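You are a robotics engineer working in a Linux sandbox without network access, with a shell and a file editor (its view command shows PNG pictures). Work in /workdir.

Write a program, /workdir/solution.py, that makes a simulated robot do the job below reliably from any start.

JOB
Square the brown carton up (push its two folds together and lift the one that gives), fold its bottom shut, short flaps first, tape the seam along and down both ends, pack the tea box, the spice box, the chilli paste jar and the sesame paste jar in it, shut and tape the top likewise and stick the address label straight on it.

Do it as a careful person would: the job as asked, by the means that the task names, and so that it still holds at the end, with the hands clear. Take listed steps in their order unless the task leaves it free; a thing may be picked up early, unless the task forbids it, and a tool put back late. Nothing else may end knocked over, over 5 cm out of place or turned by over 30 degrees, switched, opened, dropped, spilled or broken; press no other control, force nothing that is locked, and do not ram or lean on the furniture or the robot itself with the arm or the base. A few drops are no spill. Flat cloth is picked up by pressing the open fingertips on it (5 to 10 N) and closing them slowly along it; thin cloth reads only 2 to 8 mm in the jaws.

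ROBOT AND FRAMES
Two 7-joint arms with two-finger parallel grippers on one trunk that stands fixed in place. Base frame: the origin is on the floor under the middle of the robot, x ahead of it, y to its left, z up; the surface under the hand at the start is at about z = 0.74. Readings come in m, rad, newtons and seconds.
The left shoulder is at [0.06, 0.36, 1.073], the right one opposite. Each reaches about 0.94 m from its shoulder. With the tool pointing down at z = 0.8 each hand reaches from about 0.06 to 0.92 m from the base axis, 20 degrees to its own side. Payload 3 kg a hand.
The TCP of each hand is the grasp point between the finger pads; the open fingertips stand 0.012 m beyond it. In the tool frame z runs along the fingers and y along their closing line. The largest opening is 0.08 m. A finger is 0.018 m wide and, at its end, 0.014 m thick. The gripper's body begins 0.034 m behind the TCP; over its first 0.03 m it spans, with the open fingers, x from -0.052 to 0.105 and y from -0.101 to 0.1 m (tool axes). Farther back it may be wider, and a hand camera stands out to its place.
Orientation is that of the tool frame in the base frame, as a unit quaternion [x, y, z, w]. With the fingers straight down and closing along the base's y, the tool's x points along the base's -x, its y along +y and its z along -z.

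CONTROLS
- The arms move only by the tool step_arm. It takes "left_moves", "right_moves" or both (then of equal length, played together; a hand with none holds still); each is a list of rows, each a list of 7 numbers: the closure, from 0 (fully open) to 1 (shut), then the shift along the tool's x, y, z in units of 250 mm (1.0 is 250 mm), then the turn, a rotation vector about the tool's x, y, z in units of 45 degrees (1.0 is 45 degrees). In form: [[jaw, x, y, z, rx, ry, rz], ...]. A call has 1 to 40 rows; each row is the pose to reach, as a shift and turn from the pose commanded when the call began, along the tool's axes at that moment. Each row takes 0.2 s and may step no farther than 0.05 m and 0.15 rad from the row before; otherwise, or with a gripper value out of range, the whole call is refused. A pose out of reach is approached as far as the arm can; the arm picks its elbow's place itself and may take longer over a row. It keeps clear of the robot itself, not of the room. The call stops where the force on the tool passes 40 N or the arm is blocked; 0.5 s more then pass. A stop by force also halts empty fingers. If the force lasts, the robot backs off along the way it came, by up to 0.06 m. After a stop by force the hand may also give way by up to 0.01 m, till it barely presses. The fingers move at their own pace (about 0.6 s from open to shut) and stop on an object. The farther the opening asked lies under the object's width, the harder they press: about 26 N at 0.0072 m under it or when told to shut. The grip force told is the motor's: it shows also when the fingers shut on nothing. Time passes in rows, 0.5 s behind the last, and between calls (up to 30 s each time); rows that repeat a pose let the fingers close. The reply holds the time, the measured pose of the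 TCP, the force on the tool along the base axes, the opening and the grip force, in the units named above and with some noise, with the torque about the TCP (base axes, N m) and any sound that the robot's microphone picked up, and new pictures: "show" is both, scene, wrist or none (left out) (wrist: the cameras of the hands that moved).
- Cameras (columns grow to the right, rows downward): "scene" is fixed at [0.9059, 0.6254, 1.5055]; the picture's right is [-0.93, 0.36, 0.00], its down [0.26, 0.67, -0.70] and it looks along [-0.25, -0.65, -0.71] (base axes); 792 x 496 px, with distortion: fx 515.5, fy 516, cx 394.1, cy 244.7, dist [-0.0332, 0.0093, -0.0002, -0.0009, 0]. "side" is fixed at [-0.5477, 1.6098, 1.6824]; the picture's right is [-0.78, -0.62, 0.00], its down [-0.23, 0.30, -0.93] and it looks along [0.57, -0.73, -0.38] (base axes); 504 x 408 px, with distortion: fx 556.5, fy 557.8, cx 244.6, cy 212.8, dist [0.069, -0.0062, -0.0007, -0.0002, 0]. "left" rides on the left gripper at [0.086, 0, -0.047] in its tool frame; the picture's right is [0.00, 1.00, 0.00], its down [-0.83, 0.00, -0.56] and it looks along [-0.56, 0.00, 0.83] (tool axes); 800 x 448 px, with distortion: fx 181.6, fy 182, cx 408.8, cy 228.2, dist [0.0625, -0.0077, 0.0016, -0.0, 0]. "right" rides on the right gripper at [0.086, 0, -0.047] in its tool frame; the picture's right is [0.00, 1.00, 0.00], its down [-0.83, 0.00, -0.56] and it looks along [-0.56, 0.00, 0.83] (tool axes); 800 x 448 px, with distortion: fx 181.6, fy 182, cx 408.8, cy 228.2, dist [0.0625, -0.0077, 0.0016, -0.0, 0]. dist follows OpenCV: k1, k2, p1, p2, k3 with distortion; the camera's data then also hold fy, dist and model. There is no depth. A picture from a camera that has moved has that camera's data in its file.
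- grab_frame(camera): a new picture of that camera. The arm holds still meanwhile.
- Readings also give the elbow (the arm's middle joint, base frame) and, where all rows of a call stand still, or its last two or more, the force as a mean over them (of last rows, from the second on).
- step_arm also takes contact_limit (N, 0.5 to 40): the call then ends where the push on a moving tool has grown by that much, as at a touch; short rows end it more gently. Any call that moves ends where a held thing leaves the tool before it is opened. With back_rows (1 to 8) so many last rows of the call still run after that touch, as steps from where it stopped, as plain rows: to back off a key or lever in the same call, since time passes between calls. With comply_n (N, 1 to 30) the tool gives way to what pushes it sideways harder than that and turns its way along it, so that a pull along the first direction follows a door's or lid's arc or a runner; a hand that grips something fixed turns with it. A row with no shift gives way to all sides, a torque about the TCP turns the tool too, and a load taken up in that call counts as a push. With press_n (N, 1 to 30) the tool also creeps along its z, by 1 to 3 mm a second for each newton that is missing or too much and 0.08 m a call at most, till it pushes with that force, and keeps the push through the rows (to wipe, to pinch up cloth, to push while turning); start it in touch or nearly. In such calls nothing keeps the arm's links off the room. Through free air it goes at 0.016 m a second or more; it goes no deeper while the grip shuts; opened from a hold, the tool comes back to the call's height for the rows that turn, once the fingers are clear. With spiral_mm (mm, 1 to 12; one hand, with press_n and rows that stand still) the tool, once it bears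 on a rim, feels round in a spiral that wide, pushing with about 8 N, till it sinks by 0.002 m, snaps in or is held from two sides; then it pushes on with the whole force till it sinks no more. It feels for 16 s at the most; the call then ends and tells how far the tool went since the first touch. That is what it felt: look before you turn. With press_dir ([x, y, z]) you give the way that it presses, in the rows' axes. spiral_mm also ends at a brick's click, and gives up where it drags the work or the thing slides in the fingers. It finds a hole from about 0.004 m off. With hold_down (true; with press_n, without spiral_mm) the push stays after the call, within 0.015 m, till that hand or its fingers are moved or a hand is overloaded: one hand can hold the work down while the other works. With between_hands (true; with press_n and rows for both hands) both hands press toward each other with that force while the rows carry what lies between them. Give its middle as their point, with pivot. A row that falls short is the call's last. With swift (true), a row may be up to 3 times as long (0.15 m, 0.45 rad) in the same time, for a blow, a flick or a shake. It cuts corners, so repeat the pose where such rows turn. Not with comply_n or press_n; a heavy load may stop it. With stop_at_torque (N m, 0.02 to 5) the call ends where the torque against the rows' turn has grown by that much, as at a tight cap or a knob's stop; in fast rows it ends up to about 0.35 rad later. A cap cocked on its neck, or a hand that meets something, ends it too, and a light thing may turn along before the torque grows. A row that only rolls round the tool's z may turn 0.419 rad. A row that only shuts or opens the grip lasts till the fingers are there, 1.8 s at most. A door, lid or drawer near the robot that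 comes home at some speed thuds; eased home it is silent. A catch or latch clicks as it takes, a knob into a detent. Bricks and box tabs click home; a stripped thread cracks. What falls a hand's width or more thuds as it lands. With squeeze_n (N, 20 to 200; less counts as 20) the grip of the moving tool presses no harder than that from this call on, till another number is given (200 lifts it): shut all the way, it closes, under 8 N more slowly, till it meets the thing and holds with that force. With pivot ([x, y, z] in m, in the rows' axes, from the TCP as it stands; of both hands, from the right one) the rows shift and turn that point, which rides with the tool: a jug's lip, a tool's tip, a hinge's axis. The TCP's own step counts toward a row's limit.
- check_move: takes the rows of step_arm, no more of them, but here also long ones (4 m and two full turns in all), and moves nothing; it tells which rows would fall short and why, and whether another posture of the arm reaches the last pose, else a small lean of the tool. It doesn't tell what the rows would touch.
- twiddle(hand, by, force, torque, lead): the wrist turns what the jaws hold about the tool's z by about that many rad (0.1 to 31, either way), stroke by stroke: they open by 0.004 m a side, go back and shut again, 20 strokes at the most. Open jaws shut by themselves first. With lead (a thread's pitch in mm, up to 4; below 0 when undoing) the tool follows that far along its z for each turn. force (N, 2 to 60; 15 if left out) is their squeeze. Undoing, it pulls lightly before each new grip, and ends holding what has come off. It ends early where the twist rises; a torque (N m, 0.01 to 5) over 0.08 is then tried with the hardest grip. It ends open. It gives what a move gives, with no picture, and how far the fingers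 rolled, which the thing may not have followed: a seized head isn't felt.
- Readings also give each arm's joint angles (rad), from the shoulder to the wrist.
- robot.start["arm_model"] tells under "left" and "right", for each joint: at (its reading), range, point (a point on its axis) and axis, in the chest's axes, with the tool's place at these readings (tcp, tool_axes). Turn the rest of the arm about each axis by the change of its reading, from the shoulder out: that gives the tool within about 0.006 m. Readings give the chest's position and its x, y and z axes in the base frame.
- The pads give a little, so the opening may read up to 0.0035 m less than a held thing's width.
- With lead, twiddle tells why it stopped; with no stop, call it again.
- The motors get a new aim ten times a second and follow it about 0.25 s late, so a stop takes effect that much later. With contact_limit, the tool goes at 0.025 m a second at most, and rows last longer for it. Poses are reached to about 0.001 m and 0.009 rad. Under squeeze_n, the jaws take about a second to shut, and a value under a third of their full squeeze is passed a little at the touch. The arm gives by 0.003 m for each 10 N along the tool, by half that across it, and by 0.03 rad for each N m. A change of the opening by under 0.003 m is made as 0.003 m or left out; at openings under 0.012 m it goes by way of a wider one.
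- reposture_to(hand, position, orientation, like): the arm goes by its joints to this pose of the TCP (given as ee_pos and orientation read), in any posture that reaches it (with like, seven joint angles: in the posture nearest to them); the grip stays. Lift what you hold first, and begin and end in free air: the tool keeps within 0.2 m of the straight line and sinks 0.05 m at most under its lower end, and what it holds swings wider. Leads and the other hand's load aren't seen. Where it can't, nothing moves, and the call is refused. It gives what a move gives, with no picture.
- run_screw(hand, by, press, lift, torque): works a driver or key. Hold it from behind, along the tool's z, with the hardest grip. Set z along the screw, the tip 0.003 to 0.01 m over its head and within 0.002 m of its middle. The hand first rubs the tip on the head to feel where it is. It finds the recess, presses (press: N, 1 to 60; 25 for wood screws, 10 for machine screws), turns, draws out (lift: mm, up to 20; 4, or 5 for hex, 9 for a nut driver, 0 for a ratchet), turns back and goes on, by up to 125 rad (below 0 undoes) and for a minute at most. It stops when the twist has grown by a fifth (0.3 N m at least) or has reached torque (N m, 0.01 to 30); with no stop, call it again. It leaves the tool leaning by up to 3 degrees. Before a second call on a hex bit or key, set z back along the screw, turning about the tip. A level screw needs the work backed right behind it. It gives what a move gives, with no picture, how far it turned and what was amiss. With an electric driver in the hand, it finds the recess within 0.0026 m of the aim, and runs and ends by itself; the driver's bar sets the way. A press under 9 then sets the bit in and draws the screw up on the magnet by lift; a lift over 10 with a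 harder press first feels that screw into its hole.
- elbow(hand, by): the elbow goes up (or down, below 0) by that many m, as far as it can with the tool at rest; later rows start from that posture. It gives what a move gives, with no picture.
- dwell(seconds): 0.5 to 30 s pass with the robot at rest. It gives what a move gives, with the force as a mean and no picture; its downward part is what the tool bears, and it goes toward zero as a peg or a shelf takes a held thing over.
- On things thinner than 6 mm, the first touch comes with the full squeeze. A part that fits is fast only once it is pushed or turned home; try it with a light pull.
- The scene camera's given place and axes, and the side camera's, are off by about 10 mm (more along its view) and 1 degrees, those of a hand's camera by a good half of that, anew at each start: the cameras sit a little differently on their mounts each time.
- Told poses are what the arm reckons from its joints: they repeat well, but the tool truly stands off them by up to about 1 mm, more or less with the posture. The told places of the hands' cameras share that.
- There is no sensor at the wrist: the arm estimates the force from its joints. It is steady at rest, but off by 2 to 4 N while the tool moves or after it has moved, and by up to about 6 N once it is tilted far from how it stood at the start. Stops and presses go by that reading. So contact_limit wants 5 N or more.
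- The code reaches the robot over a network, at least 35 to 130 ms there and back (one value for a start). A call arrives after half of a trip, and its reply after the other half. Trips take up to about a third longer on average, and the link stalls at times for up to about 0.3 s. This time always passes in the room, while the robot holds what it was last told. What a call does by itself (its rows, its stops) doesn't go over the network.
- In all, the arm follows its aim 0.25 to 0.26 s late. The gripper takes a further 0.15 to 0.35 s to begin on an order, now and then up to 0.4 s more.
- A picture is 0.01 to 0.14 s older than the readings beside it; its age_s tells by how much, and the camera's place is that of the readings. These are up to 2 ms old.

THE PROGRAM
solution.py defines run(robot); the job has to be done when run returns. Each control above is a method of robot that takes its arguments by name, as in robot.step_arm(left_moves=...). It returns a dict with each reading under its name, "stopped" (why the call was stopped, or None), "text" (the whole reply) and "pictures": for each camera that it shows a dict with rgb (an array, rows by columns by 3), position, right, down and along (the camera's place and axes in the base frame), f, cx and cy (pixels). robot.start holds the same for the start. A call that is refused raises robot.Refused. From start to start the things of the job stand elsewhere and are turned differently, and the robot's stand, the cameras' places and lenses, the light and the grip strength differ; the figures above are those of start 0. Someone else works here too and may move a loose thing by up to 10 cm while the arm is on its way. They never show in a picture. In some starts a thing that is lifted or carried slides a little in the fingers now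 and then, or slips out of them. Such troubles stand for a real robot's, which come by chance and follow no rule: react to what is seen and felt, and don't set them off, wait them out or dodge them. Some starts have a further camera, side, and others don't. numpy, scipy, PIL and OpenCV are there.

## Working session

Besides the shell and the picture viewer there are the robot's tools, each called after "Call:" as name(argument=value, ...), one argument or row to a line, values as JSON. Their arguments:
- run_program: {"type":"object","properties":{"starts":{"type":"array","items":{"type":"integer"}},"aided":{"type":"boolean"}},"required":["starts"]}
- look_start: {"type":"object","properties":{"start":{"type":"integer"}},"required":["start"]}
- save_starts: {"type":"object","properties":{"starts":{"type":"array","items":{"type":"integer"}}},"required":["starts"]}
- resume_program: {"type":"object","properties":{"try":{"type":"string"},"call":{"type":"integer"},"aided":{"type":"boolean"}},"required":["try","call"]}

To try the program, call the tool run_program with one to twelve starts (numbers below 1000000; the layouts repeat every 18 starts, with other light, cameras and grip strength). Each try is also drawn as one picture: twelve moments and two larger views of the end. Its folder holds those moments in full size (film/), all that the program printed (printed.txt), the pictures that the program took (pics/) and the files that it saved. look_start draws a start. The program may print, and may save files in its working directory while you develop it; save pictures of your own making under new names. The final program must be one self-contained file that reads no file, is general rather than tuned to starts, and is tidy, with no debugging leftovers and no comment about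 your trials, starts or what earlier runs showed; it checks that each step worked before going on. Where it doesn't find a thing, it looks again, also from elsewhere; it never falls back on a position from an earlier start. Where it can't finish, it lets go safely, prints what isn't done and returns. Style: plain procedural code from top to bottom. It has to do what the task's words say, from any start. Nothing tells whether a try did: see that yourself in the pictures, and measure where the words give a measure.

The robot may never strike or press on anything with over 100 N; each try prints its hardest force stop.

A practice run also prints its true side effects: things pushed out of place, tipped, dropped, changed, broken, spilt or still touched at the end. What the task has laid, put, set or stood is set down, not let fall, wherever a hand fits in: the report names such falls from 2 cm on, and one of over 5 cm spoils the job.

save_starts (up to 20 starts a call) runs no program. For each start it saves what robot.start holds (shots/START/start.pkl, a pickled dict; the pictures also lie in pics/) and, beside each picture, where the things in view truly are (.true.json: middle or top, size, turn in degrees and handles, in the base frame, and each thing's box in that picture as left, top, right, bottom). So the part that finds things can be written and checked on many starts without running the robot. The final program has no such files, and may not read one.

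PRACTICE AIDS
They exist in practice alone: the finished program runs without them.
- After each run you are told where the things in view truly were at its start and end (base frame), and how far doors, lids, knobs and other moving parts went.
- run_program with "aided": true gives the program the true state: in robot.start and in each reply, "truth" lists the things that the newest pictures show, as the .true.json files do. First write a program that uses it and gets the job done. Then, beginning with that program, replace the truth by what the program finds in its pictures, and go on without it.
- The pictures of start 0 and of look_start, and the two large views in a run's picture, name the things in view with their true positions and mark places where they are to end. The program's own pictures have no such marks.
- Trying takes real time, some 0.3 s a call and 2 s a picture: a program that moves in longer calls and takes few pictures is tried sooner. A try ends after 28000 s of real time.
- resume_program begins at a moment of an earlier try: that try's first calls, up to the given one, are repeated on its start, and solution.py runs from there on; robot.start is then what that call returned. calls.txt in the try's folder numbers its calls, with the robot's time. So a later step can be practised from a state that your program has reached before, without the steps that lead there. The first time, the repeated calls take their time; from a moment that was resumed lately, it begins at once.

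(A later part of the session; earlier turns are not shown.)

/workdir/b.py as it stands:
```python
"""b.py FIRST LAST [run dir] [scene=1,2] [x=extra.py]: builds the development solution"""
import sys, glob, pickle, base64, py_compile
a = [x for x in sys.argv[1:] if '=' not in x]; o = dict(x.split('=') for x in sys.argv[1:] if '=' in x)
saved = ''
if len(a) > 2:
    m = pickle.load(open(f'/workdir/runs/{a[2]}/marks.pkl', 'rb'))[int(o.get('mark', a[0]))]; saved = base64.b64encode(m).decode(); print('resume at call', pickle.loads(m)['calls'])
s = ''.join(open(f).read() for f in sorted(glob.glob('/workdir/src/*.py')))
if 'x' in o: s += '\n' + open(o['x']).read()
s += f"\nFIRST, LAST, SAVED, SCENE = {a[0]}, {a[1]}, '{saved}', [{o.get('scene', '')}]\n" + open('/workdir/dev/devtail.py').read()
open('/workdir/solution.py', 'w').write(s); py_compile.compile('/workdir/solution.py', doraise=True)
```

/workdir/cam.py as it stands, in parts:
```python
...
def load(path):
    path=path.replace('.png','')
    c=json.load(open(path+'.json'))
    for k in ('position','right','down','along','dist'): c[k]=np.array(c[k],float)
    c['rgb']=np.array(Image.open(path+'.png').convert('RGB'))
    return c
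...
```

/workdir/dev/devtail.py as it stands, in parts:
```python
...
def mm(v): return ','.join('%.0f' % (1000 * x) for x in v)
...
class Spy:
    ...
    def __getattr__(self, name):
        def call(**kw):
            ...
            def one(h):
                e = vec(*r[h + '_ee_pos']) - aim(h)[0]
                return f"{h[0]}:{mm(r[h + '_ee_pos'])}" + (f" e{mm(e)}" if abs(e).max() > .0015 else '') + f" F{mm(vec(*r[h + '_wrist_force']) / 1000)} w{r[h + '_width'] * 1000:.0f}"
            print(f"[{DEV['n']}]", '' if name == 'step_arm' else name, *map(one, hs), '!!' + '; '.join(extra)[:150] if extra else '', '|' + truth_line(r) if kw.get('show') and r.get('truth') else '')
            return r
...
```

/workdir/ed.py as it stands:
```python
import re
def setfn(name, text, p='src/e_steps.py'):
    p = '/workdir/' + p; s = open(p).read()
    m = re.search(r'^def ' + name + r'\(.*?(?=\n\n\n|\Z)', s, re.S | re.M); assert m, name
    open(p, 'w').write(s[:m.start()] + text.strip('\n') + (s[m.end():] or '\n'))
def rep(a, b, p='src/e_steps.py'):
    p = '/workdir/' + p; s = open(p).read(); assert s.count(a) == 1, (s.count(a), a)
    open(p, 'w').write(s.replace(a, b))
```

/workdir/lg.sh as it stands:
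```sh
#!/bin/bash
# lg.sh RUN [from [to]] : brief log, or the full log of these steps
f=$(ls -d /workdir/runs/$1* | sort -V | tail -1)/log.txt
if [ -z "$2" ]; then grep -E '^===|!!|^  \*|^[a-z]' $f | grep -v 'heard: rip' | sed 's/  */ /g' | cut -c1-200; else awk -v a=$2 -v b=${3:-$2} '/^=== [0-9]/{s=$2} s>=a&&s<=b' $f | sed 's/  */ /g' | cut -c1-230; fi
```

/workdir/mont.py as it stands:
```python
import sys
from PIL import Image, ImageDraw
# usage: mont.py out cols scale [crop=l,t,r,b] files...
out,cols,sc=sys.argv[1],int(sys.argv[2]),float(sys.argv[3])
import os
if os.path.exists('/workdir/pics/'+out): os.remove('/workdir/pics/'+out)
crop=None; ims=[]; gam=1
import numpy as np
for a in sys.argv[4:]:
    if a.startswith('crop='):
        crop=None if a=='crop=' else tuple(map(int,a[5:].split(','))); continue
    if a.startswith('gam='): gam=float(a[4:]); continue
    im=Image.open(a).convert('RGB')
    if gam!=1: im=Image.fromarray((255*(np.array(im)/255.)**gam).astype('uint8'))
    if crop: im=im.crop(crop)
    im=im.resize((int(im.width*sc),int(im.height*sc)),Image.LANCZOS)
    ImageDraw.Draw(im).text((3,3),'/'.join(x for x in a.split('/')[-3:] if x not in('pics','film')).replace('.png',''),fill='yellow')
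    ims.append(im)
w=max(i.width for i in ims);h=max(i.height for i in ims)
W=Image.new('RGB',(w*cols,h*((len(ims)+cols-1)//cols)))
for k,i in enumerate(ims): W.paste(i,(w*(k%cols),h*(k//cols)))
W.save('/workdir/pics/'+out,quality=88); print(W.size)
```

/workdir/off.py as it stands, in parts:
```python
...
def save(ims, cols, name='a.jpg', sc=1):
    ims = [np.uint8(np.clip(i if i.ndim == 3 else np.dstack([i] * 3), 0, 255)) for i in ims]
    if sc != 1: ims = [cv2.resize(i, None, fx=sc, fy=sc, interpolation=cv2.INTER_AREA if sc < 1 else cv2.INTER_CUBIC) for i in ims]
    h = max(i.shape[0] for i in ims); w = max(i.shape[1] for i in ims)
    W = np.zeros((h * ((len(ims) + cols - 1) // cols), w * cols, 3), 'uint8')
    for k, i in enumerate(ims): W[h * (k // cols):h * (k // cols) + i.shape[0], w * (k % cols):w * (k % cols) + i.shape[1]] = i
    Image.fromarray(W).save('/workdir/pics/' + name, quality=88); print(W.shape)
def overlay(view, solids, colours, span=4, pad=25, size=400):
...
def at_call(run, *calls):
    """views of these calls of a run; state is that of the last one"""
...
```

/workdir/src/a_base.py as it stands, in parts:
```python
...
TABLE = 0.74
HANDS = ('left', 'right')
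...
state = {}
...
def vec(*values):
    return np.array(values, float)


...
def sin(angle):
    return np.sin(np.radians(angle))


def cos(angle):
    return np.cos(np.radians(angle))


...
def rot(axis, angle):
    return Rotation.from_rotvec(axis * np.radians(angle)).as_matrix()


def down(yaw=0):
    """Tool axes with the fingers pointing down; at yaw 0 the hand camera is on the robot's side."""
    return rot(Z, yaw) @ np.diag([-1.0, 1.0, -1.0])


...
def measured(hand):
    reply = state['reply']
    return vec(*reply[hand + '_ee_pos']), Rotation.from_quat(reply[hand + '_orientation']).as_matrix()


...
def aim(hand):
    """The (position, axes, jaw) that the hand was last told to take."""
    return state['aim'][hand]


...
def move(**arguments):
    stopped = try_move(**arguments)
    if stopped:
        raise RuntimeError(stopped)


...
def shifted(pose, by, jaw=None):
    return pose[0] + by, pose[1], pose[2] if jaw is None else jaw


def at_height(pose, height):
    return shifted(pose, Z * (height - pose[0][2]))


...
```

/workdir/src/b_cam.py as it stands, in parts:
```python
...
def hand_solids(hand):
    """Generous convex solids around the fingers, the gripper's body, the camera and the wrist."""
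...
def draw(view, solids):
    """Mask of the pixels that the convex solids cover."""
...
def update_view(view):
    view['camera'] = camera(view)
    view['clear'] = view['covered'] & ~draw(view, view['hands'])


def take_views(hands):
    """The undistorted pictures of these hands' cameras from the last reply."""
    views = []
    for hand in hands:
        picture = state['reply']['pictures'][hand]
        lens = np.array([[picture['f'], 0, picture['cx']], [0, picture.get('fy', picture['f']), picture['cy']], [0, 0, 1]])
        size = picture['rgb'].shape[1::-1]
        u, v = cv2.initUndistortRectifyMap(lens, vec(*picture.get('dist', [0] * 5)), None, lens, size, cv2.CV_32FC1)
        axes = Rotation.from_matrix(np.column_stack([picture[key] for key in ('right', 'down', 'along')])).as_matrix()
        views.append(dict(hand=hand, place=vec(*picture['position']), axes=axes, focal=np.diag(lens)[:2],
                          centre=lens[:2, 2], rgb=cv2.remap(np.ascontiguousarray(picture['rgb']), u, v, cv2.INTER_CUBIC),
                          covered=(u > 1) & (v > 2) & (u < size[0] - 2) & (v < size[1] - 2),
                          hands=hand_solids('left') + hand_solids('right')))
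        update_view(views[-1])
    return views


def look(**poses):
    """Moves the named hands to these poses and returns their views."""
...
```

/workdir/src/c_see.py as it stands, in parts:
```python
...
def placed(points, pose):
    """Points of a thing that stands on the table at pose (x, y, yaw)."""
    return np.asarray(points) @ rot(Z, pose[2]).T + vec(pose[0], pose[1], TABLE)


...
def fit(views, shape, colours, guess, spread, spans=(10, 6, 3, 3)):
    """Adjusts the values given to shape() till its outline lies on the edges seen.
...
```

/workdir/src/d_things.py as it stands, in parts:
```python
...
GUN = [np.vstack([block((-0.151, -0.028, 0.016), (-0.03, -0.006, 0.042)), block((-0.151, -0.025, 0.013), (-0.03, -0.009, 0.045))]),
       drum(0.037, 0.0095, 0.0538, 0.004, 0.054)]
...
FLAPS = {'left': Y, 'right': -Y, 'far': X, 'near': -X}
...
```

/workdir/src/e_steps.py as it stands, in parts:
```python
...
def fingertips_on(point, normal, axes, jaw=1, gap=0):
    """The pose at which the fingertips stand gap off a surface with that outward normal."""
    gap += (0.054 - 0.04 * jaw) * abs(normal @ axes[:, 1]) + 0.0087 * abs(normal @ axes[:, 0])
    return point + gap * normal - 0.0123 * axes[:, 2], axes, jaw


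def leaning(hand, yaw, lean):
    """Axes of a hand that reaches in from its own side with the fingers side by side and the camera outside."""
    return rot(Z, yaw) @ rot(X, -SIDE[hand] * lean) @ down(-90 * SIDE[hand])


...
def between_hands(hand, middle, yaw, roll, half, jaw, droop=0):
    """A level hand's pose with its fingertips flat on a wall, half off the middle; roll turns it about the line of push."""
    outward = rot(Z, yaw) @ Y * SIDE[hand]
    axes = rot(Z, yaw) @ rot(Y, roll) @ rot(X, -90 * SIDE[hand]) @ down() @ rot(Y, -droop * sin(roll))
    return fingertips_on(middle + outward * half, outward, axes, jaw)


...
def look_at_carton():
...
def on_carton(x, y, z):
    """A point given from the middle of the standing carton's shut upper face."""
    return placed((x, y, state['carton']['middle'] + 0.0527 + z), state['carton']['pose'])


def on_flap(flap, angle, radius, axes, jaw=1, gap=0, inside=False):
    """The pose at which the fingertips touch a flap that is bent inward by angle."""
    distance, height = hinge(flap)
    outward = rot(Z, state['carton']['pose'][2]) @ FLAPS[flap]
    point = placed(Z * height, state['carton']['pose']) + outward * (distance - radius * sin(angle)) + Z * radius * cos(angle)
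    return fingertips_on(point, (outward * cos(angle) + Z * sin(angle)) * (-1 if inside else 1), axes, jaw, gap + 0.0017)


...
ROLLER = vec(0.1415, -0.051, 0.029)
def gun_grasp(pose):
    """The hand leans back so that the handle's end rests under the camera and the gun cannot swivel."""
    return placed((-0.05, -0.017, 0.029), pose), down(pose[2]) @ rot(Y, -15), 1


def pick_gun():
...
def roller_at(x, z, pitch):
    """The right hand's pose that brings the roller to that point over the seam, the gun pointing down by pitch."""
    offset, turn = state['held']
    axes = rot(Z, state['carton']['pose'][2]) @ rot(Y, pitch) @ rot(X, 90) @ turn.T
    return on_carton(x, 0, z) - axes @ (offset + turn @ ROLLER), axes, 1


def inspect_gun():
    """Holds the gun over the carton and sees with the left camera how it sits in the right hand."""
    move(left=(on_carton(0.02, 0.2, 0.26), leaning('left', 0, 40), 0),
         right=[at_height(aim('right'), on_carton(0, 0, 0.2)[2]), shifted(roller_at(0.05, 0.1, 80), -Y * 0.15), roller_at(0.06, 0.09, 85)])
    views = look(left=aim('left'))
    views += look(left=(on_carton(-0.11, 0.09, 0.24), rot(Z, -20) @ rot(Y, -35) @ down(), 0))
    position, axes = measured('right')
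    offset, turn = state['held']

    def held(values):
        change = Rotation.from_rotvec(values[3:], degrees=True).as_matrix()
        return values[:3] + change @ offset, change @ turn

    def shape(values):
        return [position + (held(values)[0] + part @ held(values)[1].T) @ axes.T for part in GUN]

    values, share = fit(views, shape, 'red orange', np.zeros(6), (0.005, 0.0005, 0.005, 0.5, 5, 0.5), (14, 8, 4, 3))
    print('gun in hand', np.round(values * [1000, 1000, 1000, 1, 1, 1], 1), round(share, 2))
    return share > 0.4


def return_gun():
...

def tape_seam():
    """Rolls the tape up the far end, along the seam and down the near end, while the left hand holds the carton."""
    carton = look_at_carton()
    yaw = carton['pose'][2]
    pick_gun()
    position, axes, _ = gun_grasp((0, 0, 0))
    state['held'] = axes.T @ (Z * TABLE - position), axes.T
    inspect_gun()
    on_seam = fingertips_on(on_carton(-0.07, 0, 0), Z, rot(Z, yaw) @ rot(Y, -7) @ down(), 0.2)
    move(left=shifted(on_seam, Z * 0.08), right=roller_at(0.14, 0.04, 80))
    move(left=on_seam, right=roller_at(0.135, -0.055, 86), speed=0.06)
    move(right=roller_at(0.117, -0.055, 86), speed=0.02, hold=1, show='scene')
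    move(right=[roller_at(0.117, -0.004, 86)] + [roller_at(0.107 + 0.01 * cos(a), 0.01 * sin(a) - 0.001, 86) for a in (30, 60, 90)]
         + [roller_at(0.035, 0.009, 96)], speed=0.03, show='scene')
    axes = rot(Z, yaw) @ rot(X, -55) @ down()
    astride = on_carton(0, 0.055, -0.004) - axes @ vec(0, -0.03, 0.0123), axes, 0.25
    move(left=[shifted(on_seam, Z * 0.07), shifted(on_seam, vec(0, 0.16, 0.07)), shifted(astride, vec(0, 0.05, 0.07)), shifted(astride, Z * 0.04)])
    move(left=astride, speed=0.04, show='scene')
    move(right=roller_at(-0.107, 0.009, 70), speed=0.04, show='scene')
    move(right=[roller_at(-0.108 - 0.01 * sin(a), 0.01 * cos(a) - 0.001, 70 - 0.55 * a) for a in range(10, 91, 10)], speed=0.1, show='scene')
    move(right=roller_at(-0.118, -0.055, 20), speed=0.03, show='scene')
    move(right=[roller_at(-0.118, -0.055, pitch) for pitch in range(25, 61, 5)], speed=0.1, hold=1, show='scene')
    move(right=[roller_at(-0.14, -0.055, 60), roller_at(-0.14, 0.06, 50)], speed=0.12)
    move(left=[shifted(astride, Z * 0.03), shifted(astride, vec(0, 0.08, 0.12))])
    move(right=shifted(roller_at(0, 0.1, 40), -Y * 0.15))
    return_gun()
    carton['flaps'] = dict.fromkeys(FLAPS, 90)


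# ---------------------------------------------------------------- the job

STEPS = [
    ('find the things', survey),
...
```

View /workdir/pics/a.jpg

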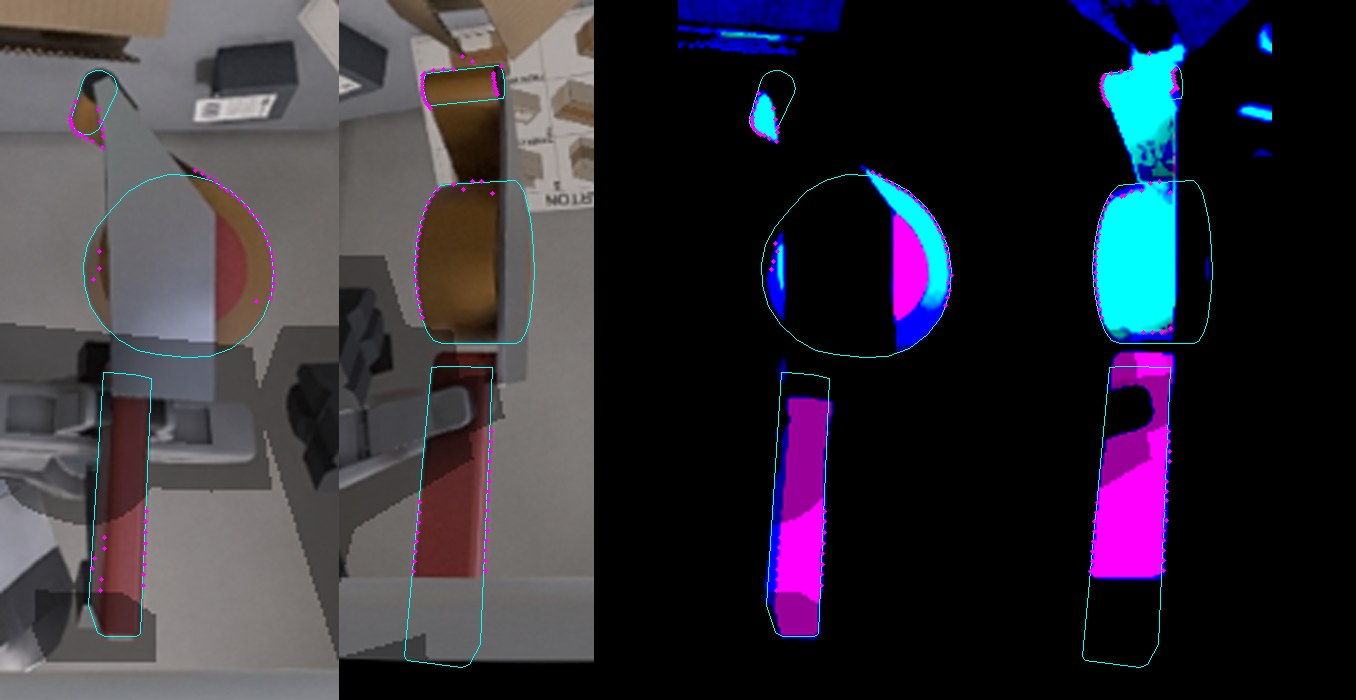

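```bash
cd /workdir && python3 - <<'E'
from ed import *
rep("view['clear'] = view['covered'] & ~draw(view, view['hands'])","view['clear'] = view['covered'] & ~draw(view, view['hands'])",'src/b_cam.py')
rep("hands=hand_solids('left') + hand_solids('right')))","hands=[solid for each in HANDS if each == hand or aim(each)[2] < 1 for solid in hand_solids(each)]))",'src/b_cam.py')
rep('''    """The undistorted pictures of these hands' cameras from the last reply."""''','''    """The undistorted pictures of these hands' cameras from the last reply, with the own and an empty other hand masked."""''','src/b_cam.py')
setfn('inspect_gun', '''
def inspect_gun():
    """Holds the gun over the carton and sees with the left camera how it sits in the right hand."""
    move(left=(on_carton(0.02, 0.2, 0.26), leaning('left', 0, 40), 0),
         right=[at_height(aim('right'), on_carton(0, 0, 0.2)[2]), shifted(roller_at(0.05, 0.1, 80), -Y * 0.15), roller_at(0.06, 0.09, 85)])
    views = look(left=aim('left'))
    views += look(left=(on_carton(-0.11, 0.11, 0.26), rot(Z, -25) @ rot(Y, -40) @ down(), 0))
    position, axes = measured('right')
    offset, turn = state['held']

    def held(values):
        return vec(values[0], 0, values[1]) + rot(Y, values[2]) @ offset, rot(Y, values[2]) @ turn

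    def shape(values):
        return [position + (held(values)[0] + part @ held(values)[1].T) @ axes.T for part in GUN]

    values, share = fit(views, shape, 'reddish yellowish', np.zeros(3), (0.005, 0.005, 5), (14, 8, 4, 3))
    print('gun in hand', np.round(values * [1000, 1000, 1], 1), round(share, 2))
    state['held'] = held(values)
    return share > 0.4
''')
E
cat > t5.py <<'E'
exec(open('off.py').read())
views = at_call('032', 95, 96)
position, axes = measured('right'); offset, turn = state['held']
def held(values): return vec(values[0], 0, values[1]) + rot(Y, values[2]) @ offset, rot(Y, values[2]) @ turn
def shape(values): return [position + (held(values)[0] + part @ held(values)[1].T) @ axes.T for part in GUN]
for g in ((0,0,0),(.006,0,0),(-.006,.004,0),(0,-.004,5),(.005,.003,-6), (.015,0,0), (0,0,12)):
    v, s = fit(views, shape, 'reddish yellowish', g, (.005,.005,5), (14,8,4,3)); h = held(v)
    print(v * [1000,1000,1], s, 1000 * turn.T @ (h[0] + h[1] @ ROLLER - offset - turn @ ROLLER))
save([overlay(w, shape(v), 'reddish yellowish', 3, size=600) for w in views], 2)
E
python3 t5.py; python3 -c "
import pickle; m=pickle.load(open('/workdir/shots/0/start.pkl','rb'))['arm_model']
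print({h:[j['range'] for j in m[h]['joints']] if 'joints' in m[h] else m[h].keys() for h in m})"
```

```text
[-0.0651  0.6674  0.0001] 0.6245210727969349 [ 0.2356  0.     -0.6283]
[-0.0537  0.6667  0.0027] 0.6245210727969349 [ 0.2244  0.     -0.639 ]
[-0.1015  0.6798 -0.0018] 0.6245210727969349 [ 0.274   0.     -0.6245]
[-0.0905  0.6699  0.0037] 0.6168582375478927 [ 0.2608  0.     -0.6359]
[-0.0574  0.6711 -0.0033] 0.6245210727969349 [ 0.2291  0.     -0.6224]
[-0.0594  0.667   0.0009] 0.6245210727969349 [ 0.23   0.    -0.632]
[-0.0952  0.6764  0.0009] 0.6168582375478927 [ 0.267   0.     -0.6316]
(600, 654, 3)
{'left': dict_keys(['at', 'range', 'point', 'axis', 'slides', 'tcp', 'tool_axes']), 'right': dict_keys(['at', 'range', 'point', 'axis', 'slides', 'tcp', 'tool_axes'])}
```

View /workdir/pics/a.jpg

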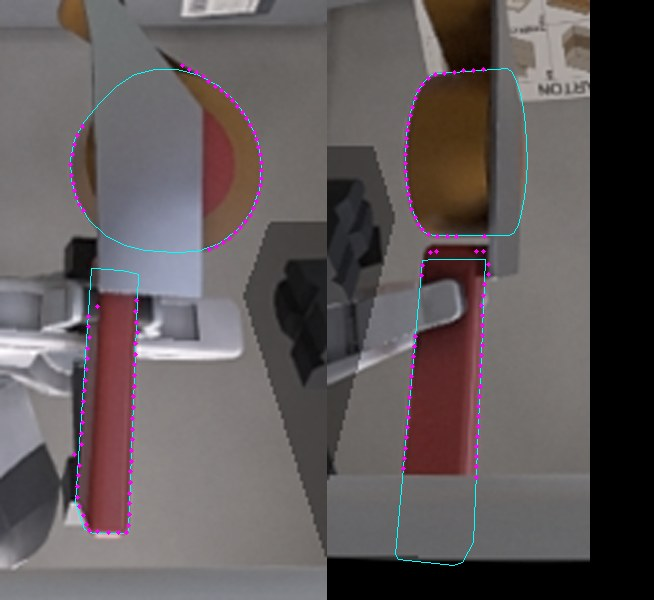

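```bash
cd /workdir && python3 -c "
import pickle,numpy as np; m=pickle.load(open('/workdir/shots/0/start.pkl','rb'))['arm_model']
print(np.round(m['right']['range'],2).tolist())" && python3 - <<'E'
from ed import *
setfn('tape_seam', '''
def tape_seam():
    """Rolls the tape up the far end, along the seam and down the near end, while the left hand holds the carton."""
    carton = look_at_carton()
    yaw = carton['pose'][2]
    pick_gun()
    position, axes, _ = gun_grasp((0, 0, 0))
    state['held'] = axes.T @ (Z * TABLE - position), axes.T
    inspect_gun()

    def corner(end, angle, pitch):
        return roller_at(end * (0.1025 + 0.015 * cos(angle)), 0.0162 * sin(angle) - 0.0057, pitch)

    on_seam = fingertips_on(on_carton(-0.07, 0, -0.006), Z, rot(Z, yaw) @ rot(Y, -3) @ down(), 0.35)
    move(left=shifted(on_seam, Z * 0.08), right=roller_at(0.14, 0.04, 80))
    move(left=on_seam, right=roller_at(0.135, -0.055, 86), speed=0.06)
    move(right=roller_at(0.1175, -0.055, 86), speed=0.02, hold=1, show='scene')
    move(right=[corner(1, angle, 86) for angle in (0, 30, 60, 90)] + [roller_at(0.035, 0.0105, 96)], speed=0.03, show='scene')
    axes = rot(Z, yaw) @ rot(X, -55) @ down()
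    astride = on_carton(0, 0.055, -0.005) - axes @ vec(0, -0.03, 0.0123), axes, 0.25
    move(left=[shifted(on_seam, Z * 0.07), shifted(on_seam, vec(0, 0.16, 0.07)), shifted(astride, vec(0, 0.05, 0.07)), shifted(astride, Z * 0.04)])
    move(left=astride, speed=0.04, show='scene')
    move(right=corner(-1, 90, 70), speed=0.04, show='scene')
    move(right=[corner(-1, angle, 31 + angle * 0.43) for angle in range(80, -1, -10)], speed=0.1, show='scene')
    move(right=roller_at(-0.1175, -0.055, 31), speed=0.03, show='scene')
    move(right=[roller_at(-0.1175, -0.055, pitch) for pitch in range(35, 61, 5)], speed=0.1, hold=1, show='scene')
    move(right=[roller_at(-0.14, -0.055, 60), roller_at(-0.14, 0.06, 50)], speed=0.12)
    move(left=[shifted(astride, Z * 0.03), shifted(astride, vec(0, 0.08, 0.12))])
    move(right=shifted(roller_at(0, 0.1, 40), -Y * 0.15))
    return_gun()
    carton['flaps'] = dict.fromkeys(FLAPS, 90)
''')
rep(""" w{r[h + '_width'] * 1000:.0f}"
""",""" w{r[h + '_width'] * 1000:.0f}" + (' q' + ','.join('%.1f' % q for q in r[h + '_joint angles']) + ' el' + mm(r[h + '_elbow']) if abs(r[h + '_elbow'][1]) > .6 or abs(r[h + '_joint angles'][4]) > 2.4 or abs(r[h + '_joint angles'][6]) > 2.6 else '')
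""", 'dev/devtail.py')
E
python3 b.py 8 14 032_start19
```

```text
[[-2.86, 2.86], [-1.73, 1.73], [-2.86, 2.86], [0.1, 3.04], [-2.86, 2.86], [-0.58, 3.12], [-3.65, 2.08]]
resume at call 86
```

```bash
cd /workdir && head -3 runs/032_start19/calls.txt; tail -2 runs/032_start19/calls.txt
```

```text
1 1.3 s step_arm
2 2.7 s step_arm
3 5.7 s step_arm
103 268.9 s step_arm
104 272.5 s step_arm
```

Call:
resume_program(
  try="032_start19",
  call=86,
  aided=true,
)

```text
start 19: the program ran to its end; ended at 274 s after 19 calls; force stops 0; side effects: order back bottom is still touched; order gun is still touched; picture: runs/033_start19/film.png
truly, at the start (base frame, m): brown carton middle [0.618, -0.026, 0.742], turned -105.0 degrees; tea box middle [0.678, 0.196, 0.777], turned -18.0 degrees; brown carton inside top [0.575, -0.015, 0.818], turned -105.0 degrees; spice box middle [0.817, 0.13, 0.775], turned -100.0 degrees; chilli paste jar middle [0.463, 0.158, 0.777], turned 2.0 degrees; sesame paste jar middle [0.793, -0.057, 0.773], turned -4.0 degrees; address label middle [0.855, -0.383, 0.815], turned -80.0 degrees; brown carton back top flap middle [0.666, -0.193, 0.751], turned to 0.0 degrees (shut 90.0, open 0.0); red tape gun middle [0.59, -0.48, 0.769], turned 15.0 degrees; brown carton back wall middle [0.58, -0.171, 0.751], turned to 178.0 degrees (shut 90.0, open 0.0); brown carton left bottom flap middle [0.544, 0.025, 0.748], turned to 0.0 degrees (shut 90.0, open 0.0); brown carton right bottom flap middle [0.49, -0.179, 0.744], turned to -0.0 degrees (shut 90.0, open 0.0); brown carton back bottom flap middle [0.494, -0.148, 0.751], turned to 0.0 degrees (shut 90.0, open 0.0); brown carton front bottom flap middle [0.532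, -0.003, 0.742], turned to 0.0 degrees (shut 90.0, open 0.0); brown carton left wall middle [0.626, 0.003, 0.748], turned to 2.0 degrees (shut 90.0, open 0.0); label feeder middle [0.88, -0.379, 0.777], turned -80.0 degrees
truly, at the end (base frame, m): brown carton middle [0.548, -0.046, 0.866], turned -8.0 degrees; brown carton inside top [0.559, 0.03, 0.911], turned -8.0 degrees; sesame paste jar middle [0.48, 0.568, 0.773], turned -42.0 degrees; address label middle [0.855, -0.383, 0.815], turned -80.0 degrees; brown carton back wall middle [0.577, 0.105, 0.866], turned to 92.4 degrees (shut 90.0, open 0.0); brown carton back bottom flap middle [0.571, 0.067, 0.917], turned to 90.2 degrees (shut 90.0, open 0.0); red tape gun middle [0.351, 0.062, 1.03], turned -9.0 degrees; brown carton right bottom flap middle [0.63, 0.021, 0.913], turned to 89.9 degrees (shut 90.0, open 0.0); brown carton left bottom flap middle [0.494, 0.038, 0.913], turned to 89.9 degrees (shut 90.0, open 0.0); brown carton front bottom flap middle [0.554, -0.008, 0.917], turned to 90.2 degrees (shut 90.0, open 0.0); brown carton back top flap middle [0.577, 0.105, 0.778], turned to 0.2 degrees (shut 90.0, open 0.0); brown carton left wall middle [0.457, 0.046, 0.866], turned to 87.6 degrees (shut 90.0, open 0.0); brown carton right wall middle [0.668, 0.014, 0.866], turned to 87.6 degrees (shut 90.0, open 0.0); brown carton left top flap middle [0.457, 0.046, 0.782], turned to 0.0 degrees (shut 90.0, open 0.0); brown carton right top flap middle [0.668, 0.014, 0.782], turned to 0.0 degrees (shut 90.0, open 0.0); brown carton front top flap middle [0.548, -0.045, 0.778], turned to 1.6 degrees (shut 90.0, open 0.0)
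truly, parts that move: brown carton back top flap turns from 90 (shut) to 0 (open) degrees: 0 at the start, 0 to 0.7 on the way, 0.2 at the end; brown carton back wall turns from 90 (shut) to 0 (open) degrees: 178 at the start, 92.2 to 178 on the way, 92.4 at the end; brown carton left bottom flap turns from 90 (shut) to 0 (open) degrees: 0 at the start, 0 to 91.8 on the way, 89.9 at the end; brown carton right bottom flap turns from 90 (shut) to 0 (open) degrees: -0 at the start, -0 to 91.9 on the way, 89.9 at the end; brown carton back bottom flap turns from 90 (shut) to 0 (open) degrees: 0 at the start, 0 to 90.3 on the way, 90.2 at the end; brown carton front bottom flap turns from 90 (shut) to 0 (open) degrees: 0 at the start, 0 to 90.4 on the way, 90.2 at the end; brown carton left wall turns from 90 (shut) to 0 (open) degrees: 2 at the start, 2 to 87.8 on the way, 87.6 at the end; brown carton right wall turns from 90 (shut) to 0 (open) degrees: 87.6 at the start, 87.6 to 87.8 on the way, 87.6 at the end
```

```bash
cd /workdir && ./lg.sh 033 8 | tail -n +11; ./lg.sh 033 10 14; python3 mont.py b.jpg 4 0.9 crop=280,0,730,400 $(ls runs/033_start19/pics/*scene.png | tail -7)
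```

```text
[94] l:612,225,1179 F2,3,-1 w80 r:637,17,1204 F-3,-3,-6 w22 
[95] l:612,225,1179 F2,3,-1 w80 r:637,18,1203 F-3,-3,-6 w22 |C546,-46,866 y-9 t90 I558,30,911 w88 b:52/48/89/89 t:2/0/./0
[96] l:470,156,1179 F1,2,-0 w80 |C546,-46,866 y-9 t90 I558,30,911 w88 b:52/48/89/89 t:2/0/0/0
gun in hand [-0.2 1.3 -0.1] 0.7
[97] l:490,41,1006 F2,3,-1 w52 r:698,6,1155 F-1,-3,-8 w22 
[98] l:490,39,931 e-1,-2,6 F0,2,16 w51 r:714,4,1058 F-2,-3,-5 w22 
[99] l:490,39,931 e-1,-2,6 F0,3,16 w51 r:698,6,1060 e1,-1,2 F1,-4,-6 w22 |C547,-45,866 y-9 t90 I558,31,911 w88 b:90/90/90/90 t:2/1/0/0
[100] l:490,39,931 e-1,-2,6 F0,3,16 w51 r:648,14,1118 F-1,-3,-5 w22 !!heard: rip |C547,-45,866 y-9 t90 I558,31,911 w88 b:90/90/90/90 t:2/1/0/0
[101] l:573,111,936 F3,5,-2 w60 r:648,15,1118 F-2,-3,-6 w22 
[102] l:573,111,900 e-1,-1,4 F2,5,10 w61 |C546,-45,866 y-9 t90 I558,30,911 w88 b:90/90/90/90 t:2/0/0/0
[103] l:573,110,900 e-1,-1,4 F2,5,10 w61 r:426,50,1122 F-2,-3,-7 w22 !!heard: rip, rip, rip, rip |C546,-45,866 y-9 t90 I558,30,911 w88 b:90/90/90/90 t:2/0/0/0
[104] l:574,110,900 e0,-1,4 F3,3,11 w61 r:300,70,1041 e1,-2,0 F-3,-2,-6 w22 q0.1,-0.5,1.0,2.8,2.9,0.9,-0.4 el-68,-296,1367 !!heard: rip |C548,-46,866 y-8 t90 I559,30,911 w88 b:90/90/90/90 t:2/0/0/0
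[105] l:574,110,900 e0,-1,4 F4,2,10 w61 r:300,70,1042 e1,-2,50 F-3,-2,-6 w22 q0.1,-0.5,1.0,2.8,2.9,0.9,-0.4 el-68,-297,1367 !!right hand out of reach, approached as far as the arm can: row 1 (row 1: joint 5 at its end (1 is at the
=== FAILED move:128 < tape_seam:1130 < run:1219 RuntimeError: a pose was out of reach
(1620, 720)
```

View /workdir/pics/b.jpg

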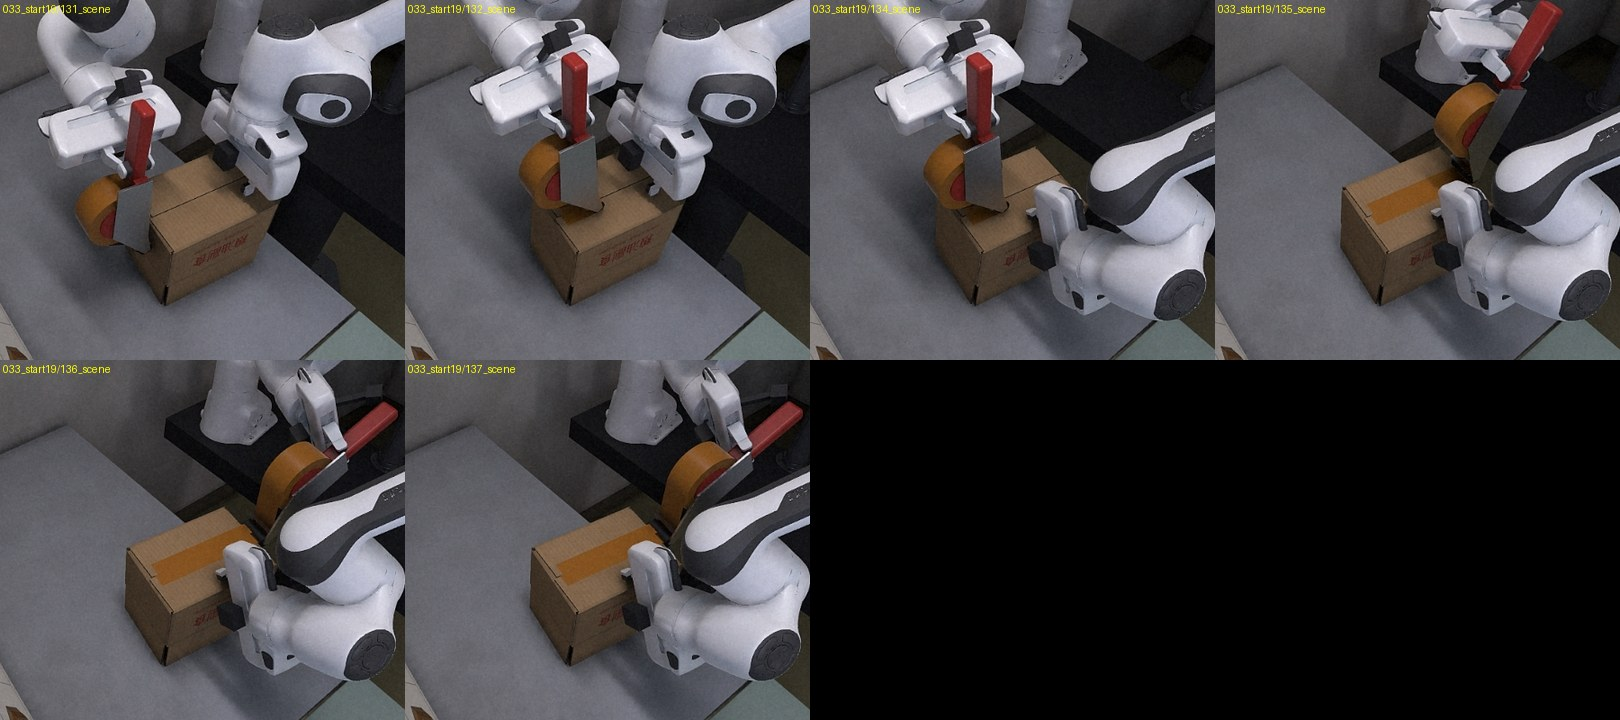

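```bash
cd /workdir && awk '/^def run/{p++} /^_run/{exit} p' runs/019_*/solution.py | cut -c1-200 | tail -8; grep -v '^ *q' runs/019_*/log.txt | grep -v -e 'in hand' -e 'C\[' | sed 's/  */ /g' | cut -c1-150 | tail -9; python3 mont.py b.jpg 5 1.2 crop=300,130,570,370 $(ls runs/019_*/pics/*scene.png | tail -4) $(ls runs/020_*/pics/*scene.png | sed -n '1p;2p;3p;5p;8p;13p')
```

```text
    go(right=[rl(.15, .04, 100), rl(.135, -.045, 100)], v=.08); qs()
    st(go(right=rl(.122, -.045, 100), v=.02, hold=3, show='scene'))
    st(go(right=rl(.116, -.045, 100), v=.02, hold=3, show='scene'))
    st(go(right=rl(.116, -.02, 100), v=.03, hold=3, show='scene'))
    st(go(right=rl(.116, 0, 100), v=.03, hold=3, show='scene'))
    st(go(right=[rl(.108 + .01 * cn(a), .01 * sn(a), 100) for a in (30, 60, 90)], v=.03, hold=3, show='scene'))
    st(go(right=rl(.06, .009, 100), left=(None,), v=.03, hold=3, show='both'))

 !! ['right hand out of reach, approached as far as the arm can: row 12 (row 12: the arm is stretched; short by 0.004 m and 0.0 rad)']
[6] r: [ 810 64 1076] e[-1 -4 -5] a1 F[ 2 1 -6] w22 
 !! ['right hand out of reach, approached as far as the arm can: row 3 (row 3: the arm is stretched; short by 0.007 m and 0.017 rad)', 'heard: rip']
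[7] r: [ 809 65 1080] e[ -2 -3 -21] a1 F[ 1 2 -7] w22 
 !! ['right hand out of reach, approached as far as the arm can: row 2 (row 2: the arm is stretched; short by 0.006 m and 0.0 rad)']
[8] r: [ 808 65 1084] e[ 5 -2 -27] a1 F[ 2 0 -6] w22 
 !! ['right hand out of reach, approached as far as the arm can: row 2 (row 2: the arm is stretched; short by 0.006 m and 0.0 rad)']
[9] l: [571 52 935] e[-2 1 5] a0 F[-3 -2 13] w59 r: [ 756 64 1113] e[1 0 3] a1 F[ 6 1 -7] w28 
 !! ['heard: rip']
(1620, 576)
```

View /workdir/pics/b.jpg

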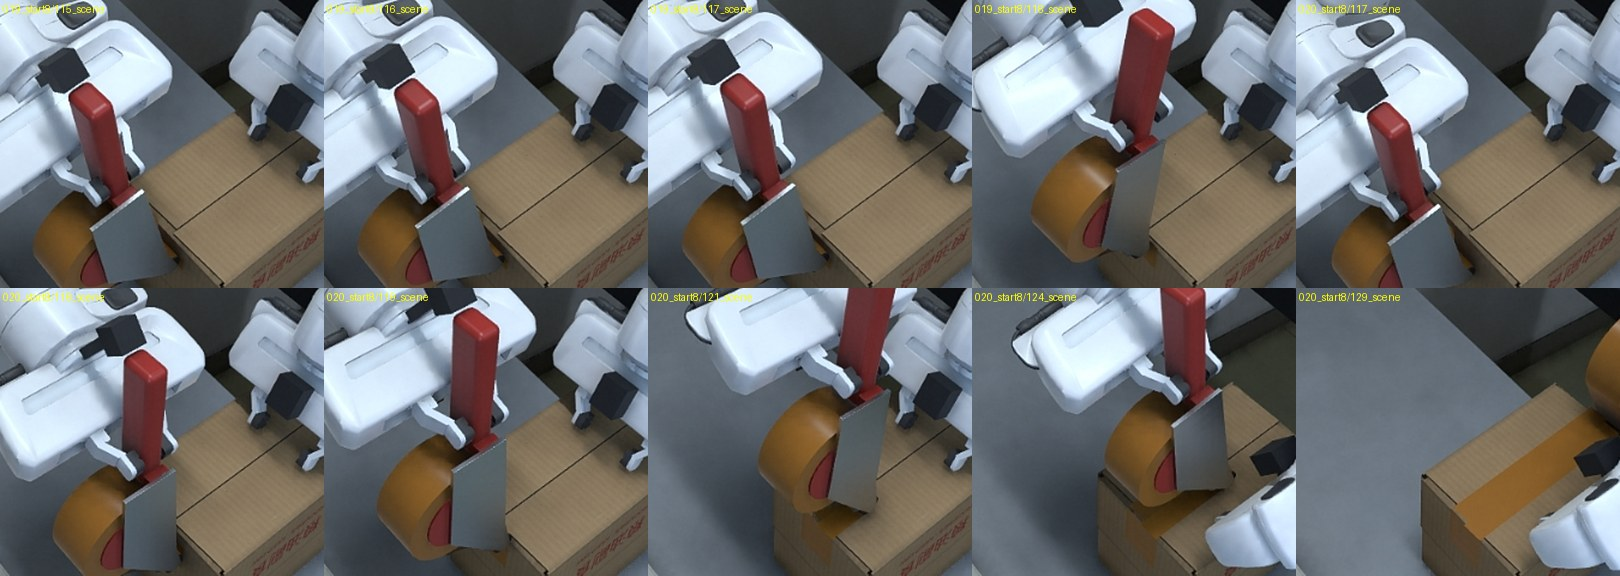

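```bash
cd /workdir && cat > dev/x1.py <<'E'
def chk(hand, path):
    origin, base, _ = aim(hand)
    rows = [[jaw, *(base.T @ (p - origin) / 0.25), *(Rotation.from_matrix(base.T @ a).as_rotvec(degrees=True) / 45)] for p, a, jaw in path]
    r = state['robot'].robot.check_move(**{hand + '_moves': np.array(rows).tolist()})
    return r
def study():
    import re
    position, axes, _ = gun_grasp((0, 0, 0))
    state['held'] = axes.T @ (Z * TABLE - position), axes.T
    first = True
    for gun in ((.59, -.48, 15), (.7, -.33, -15)):
        move(right=shifted(gun_grasp(gun), Z * .2, 0), left=(vec(.54,.2,1.1), leaning('left', 0, 12), 0))
        for spot in ((.56,.03),(.56,.17),(.60,.1),(.63,.03),(.63,.18)):
            for yaw in (-10, -20, -30, -40):
                out = []
                for middle in (.126, .0527):
                    state['carton'] = dict(pose=vec(*spot, yaw), middle=middle)
                    path = [at_height(aim('right'), on_carton(0, 0, 0.2)[2]), shifted(roller_at(0.05, 0.1, 80), -Y * 0.15), roller_at(0.06, 0.09, 85), roller_at(.14, .04, 90), roller_at(.135, -.055, 96), roller_at(.117, -.055, 96), roller_at(.117, 0, 96), roller_at(.035, .01, 96), roller_at(-.1, .01, 70), roller_at(-.117, 0, 28), roller_at(-.117, -.055, 28), roller_at(-.117, -.055, 60), roller_at(-.14, .06, 50), shifted(roller_at(0, 0.1, 40), -Y * 0.15), at_height(aim('right'), 1.05)]
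                    on_seam = fingertips_on(on_carton(-0.07, 0, -0.006), Z, rot(Z, yaw) @ rot(Y, -3) @ down(), 0.35)
                    a = rot(Z, yaw) @ rot(X, -55) @ down()
                    lp = [on_seam, (on_carton(0, 0.055, -0.005) - a @ vec(0, -0.03, 0.0123), a, 0.25), on_flap('left', 0, .075, leaning('left', yaw, 55), 0, .025) if state['carton'].update(lengthwise=True) is None else 0] + [between_hands('left', placed(Z * .15, state['carton']['pose']), yaw, roll, .11, .2) for roll in (-90, 0, 90)]
                    for h, p in (('right', path), ('left', lp)):
                        r = chk(h, p)
                        if first: print(r); first = False
                        m = re.findall(r'row (\d+): ([^;(]*)[^;]*; short by ([\d.]+)', r['text'])
                        out.append(h[0] + ':' + (' '.join(f'{a}/{b.split()[1]}/{c}' for a, b, c in m[:2]) or ('ok' if len(r['text']) < 120 else r['text'][:150])))
                print(gun[2], spot, yaw, *out)
STEPS = [('study', study)]
E
python3 b.py 0 0 x=dev/x1.py
```

```text
(no output)
```

Call:
run_program(
  starts=[19],
  aided=true,
)

```text
start 19: the program ran to its end; ended at 18 s after 162 calls; force stops 0; side effects: none; picture: runs/034_start19/film.png
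truly, at the start (base frame, m): brown carton middle [0.618, -0.026, 0.742], turned -105.0 degrees; tea box middle [0.678, 0.196, 0.777], turned -18.0 degrees; brown carton inside top [0.575, -0.015, 0.818], turned -105.0 degrees; spice box middle [0.817, 0.13, 0.775], turned -100.0 degrees; chilli paste jar middle [0.463, 0.158, 0.777], turned 2.0 degrees; sesame paste jar middle [0.793, -0.057, 0.773], turned -4.0 degrees; address label middle [0.855, -0.383, 0.815], turned -80.0 degrees; brown carton back top flap middle [0.666, -0.193, 0.751], turned to 0.0 degrees (shut 90.0, open 0.0); red tape gun middle [0.59, -0.48, 0.769], turned 15.0 degrees; brown carton back wall middle [0.58, -0.171, 0.751], turned to 178.0 degrees (shut 90.0, open 0.0); brown carton left bottom flap middle [0.544, 0.025, 0.748], turned to 0.0 degrees (shut 90.0, open 0.0); brown carton right bottom flap middle [0.49, -0.179, 0.744], turned to -0.0 degrees (shut 90.0, open 0.0); brown carton back bottom flap middle [0.494, -0.148, 0.751], turned to 0.0 degrees (shut 90.0, open 0.0); brown carton front bottom flap middle [0.532, -0.003, 0.742], turned to 0.0 degrees (shut 90.0, open 0.0); brown carton left wall middle [0.626, 0.003, 0.748], turned to 2.0 degrees (shut 90.0, open 0.0); label feeder middle [0.88, -0.379, 0.777], turned -80.0 degrees
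truly, at the end (base frame, m): brown carton middle [0.618, -0.026, 0.742], turned -105.0 degrees; tea box middle [0.678, 0.196, 0.777], turned -18.0 degrees; brown carton inside top [0.575, -0.015, 0.818], turned -105.0 degrees; spice box middle [0.817, 0.13, 0.775], turned -100.0 degrees; chilli paste jar middle [0.463, 0.158, 0.777], turned 2.0 degrees; sesame paste jar middle [0.793, -0.057, 0.773], turned -4.0 degrees; address label middle [0.855, -0.383, 0.815], turned -80.0 degrees; red tape gun middle [0.59, -0.48, 0.769], turned 15.0 degrees; brown carton right top flap middle [0.655, -0.222, 0.744], turned to -0.0 degrees (shut 90.0, open 0.0); brown carton back top flap middle [0.666, -0.193, 0.751], turned to 0.0 degrees (shut 90.0, open 0.0); brown carton right wall middle [0.573, -0.2, 0.744], turned to 2.0 degrees (shut 90.0, open 0.0); brown carton back wall middle [0.58, -0.171, 0.751], turned to 178.0 degrees (shut 90.0, open 0.0); label feeder middle [0.88, -0.379, 0.777], turned -80.0 degrees; brown carton right bottom flap middle [0.49, -0.179, 0.744], turned to -0.0 degrees (shut 90.0, open 0.0); brown carton back bottom flap middle [0.494, -0.148, 0.751], turned to 0.0 degrees (shut 90.0, open 0.0); brown carton front top flap middle [0.704, -0.048, 0.742], turned to 0.0 degrees (shut 90.0, open 0.0)
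truly, parts that move: brown carton back top flap turns from 90 (shut) to 0 (open) degrees: 0 at the start, 0 to 0 on the way, 0 at the end; brown carton back wall turns from 90 (shut) to 0 (open) degrees: 178 at the start, 178 to 178 on the way, 178 at the end; brown carton left bottom flap turns from 90 (shut) to 0 (open) degrees: 0 at the start, 0 to 0 on the way, 0 at the end; brown carton right bottom flap turns from 90 (shut) to 0 (open) degrees: -0 at the start, -0 to -0 on the way, -0 at the end; brown carton back bottom flap turns from 90 (shut) to 0 (open) degrees: 0 at the start, 0 to 0 on the way, 0 at the end; brown carton front bottom flap turns from 90 (shut) to 0 (open) degrees: 0 at the start, 0 to 0 on the way, 0 at the end; brown carton left wall turns from 90 (shut) to 0 (open) degrees: 2 at the start, 2 to 2 on the way, 2 at the end; brown carton front top flap turns from 90 (shut) to 0 (open) degrees: 0 at the start, 0 to 0 on the way, 0 at the end
```

```bash
cd /workdir && cut -c1-330 runs/034*/log.txt | head -50
```

```text
=== 0 study t=0.0
[1]  l:540,200,1100 F1,3,0 w80 r:546,-509,969 F-2,-0,1 w80  
{'stopped': None, 'text': 'right hand would fall short: row 10, 11, 12 (row 10: joint 5 at its end (1 is at the shoulder); short by 0.017 m and 0.07 rad; another posture of the arm reaches the last pose)', 'right hand would fall short': 'row 10, 11, 12 (row 10: joint 5 at its end (1 is at the shoulder); short by 0.017 m and 0.07
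15 (0.56, 0.03) -10 r:10/5/0.017 l:ok r:10/5/0.032 l:ok
15 (0.56, 0.03) -20 r:10/5/0.049 l:ok r:10/5/0.104 l:ok
15 (0.56, 0.03) -30 r:10/arm/0.072 l:ok r:10/arm/0.127 l:ok
15 (0.56, 0.03) -40 r:10/arm/0.088 l:ok r:10/arm/0.133 l:ok
15 (0.56, 0.17) -10 r:10/5/0.04 l:ok r:10/5/0.079 l:ok
15 (0.56, 0.17) -20 r:10/arm/0.064 l:ok r:10/5/0.111 l:ok
15 (0.56, 0.17) -30 r:10/arm/0.072 l:ok r:10/arm/0.107 l:ok
15 (0.56, 0.17) -40 r:10/arm/0.042 l:ok r:10/arm/0.061 l:ok
15 (0.6, 0.1) -10 r:10/5/0.01 l:ok r:10/5/0.029 l:ok
15 (0.6, 0.1) -20 r:10/arm/0.05 l:ok r:10/5/0.094 l:ok
15 (0.6, 0.1) -30 r:10/arm/0.061 l:ok r:10/arm/0.115 l:ok
15 (0.6, 0.1) -40 r:10/arm/0.017 l:ok r:10/arm/0.063 l:ok
15 (0.63, 0.03) -10 r:ok l:ok r:ok l:ok
15 (0.63, 0.03) -20 r:10/5/0.036 l:ok r:10/5/0.069 l:ok
15 (0.63, 0.03) -30 r:10/arm/0.052 l:ok r:10/5/0.112 l:ok
15 (0.63, 0.03) -40 r:10/arm/0.03 l:4/arm/0.027 r:10/arm/0.095 l:4/arm/0.01
15 (0.63, 0.18) -10 r:10/5/0.033 l:ok r:10/5/0.037 l:ok
15 (0.63, 0.18) -20 r:10/arm/0.042 l:ok r:10/5/0.094 l:ok
15 (0.63, 0.18) -30 r:9/arm/0.024 l:ok r:10/2,/0.036 l:ok
15 (0.63, 0.18) -40 r:9/arm/0.096 l:4/arm/0.043 r:11/2/0.021 l:4/arm/0.015
[2]  l:540,200,1100 F0,3,0 w80 r:647,-335,969 F0,0,-0 w80  
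-15 (0.56, 0.03) -10 r:10/5/0.017 l:ok r:10/5/0.034 l:ok
-15 (0.56, 0.03) -20 r:10/arm/0.047 l:ok r:10/5/0.105 l:ok
-15 (0.56, 0.03) -30 r:10/arm/0.071 l:ok r:10/arm/0.126 l:ok
-15 (0.56, 0.03) -40 r:10/arm/0.088 l:ok r:10/arm/0.133 l:ok
-15 (0.56, 0.17) -10 r:10/5/0.041 l:ok r:10/5/0.079 l:ok
-15 (0.56, 0.17) -20 r:10/arm/0.064 l:ok r:10/5/0.112 l:ok
-15 (0.56, 0.17) -30 r:10/arm/0.072 l:ok r:10/arm/0.108 l:ok
-15 (0.56, 0.17) -40 r:10/arm/0.035 l:ok r:10/arm/0.061 l:ok
-15 (0.6, 0.1) -10 r:10/5/0.009 l:ok r:10/5/0.033 l:ok
-15 (0.6, 0.1) -20 r:10/arm/0.05 l:ok r:10/5/0.094 l:ok
-15 (0.6, 0.1) -30 r:10/arm/0.061 l:ok r:10/arm/0.114 l:ok
-15 (0.6, 0.1) -40 r:10/arm/0.024 l:ok r:10/arm/0.063 l:ok
-15 (0.63, 0.03) -10 r:ok l:ok r:ok l:ok
-15 (0.63, 0.03) -20 r:10/arm/0.036 l:ok r:10/5/0.07 l:ok
-15 (0.63, 0.03) -30 r:10/arm/0.051 l:ok r:10/5/0.111 l:ok
-15 (0.63, 0.03) -40 r:10/arm/0.03 l:4/arm/0.027 r:10/arm/0.094 l:4/arm/0.01
-15 (0.63, 0.18) -10 r:10/5/0.019 l:ok r:10/5/0.037 l:ok
-15 (0.63, 0.18) -20 r:10/arm/0.041 l:ok r:10/5/0.094 l:ok
-15 (0.63, 0.18) -30 r:9/arm/0.013 l:ok r:10/2,/0.036 l:ok
-15 (0.63, 0.18) -40 r:9/arm/0.093 l:4/arm/0.043 r:11/2/0.024 l:4/arm/0.015
=== END 11.7
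```

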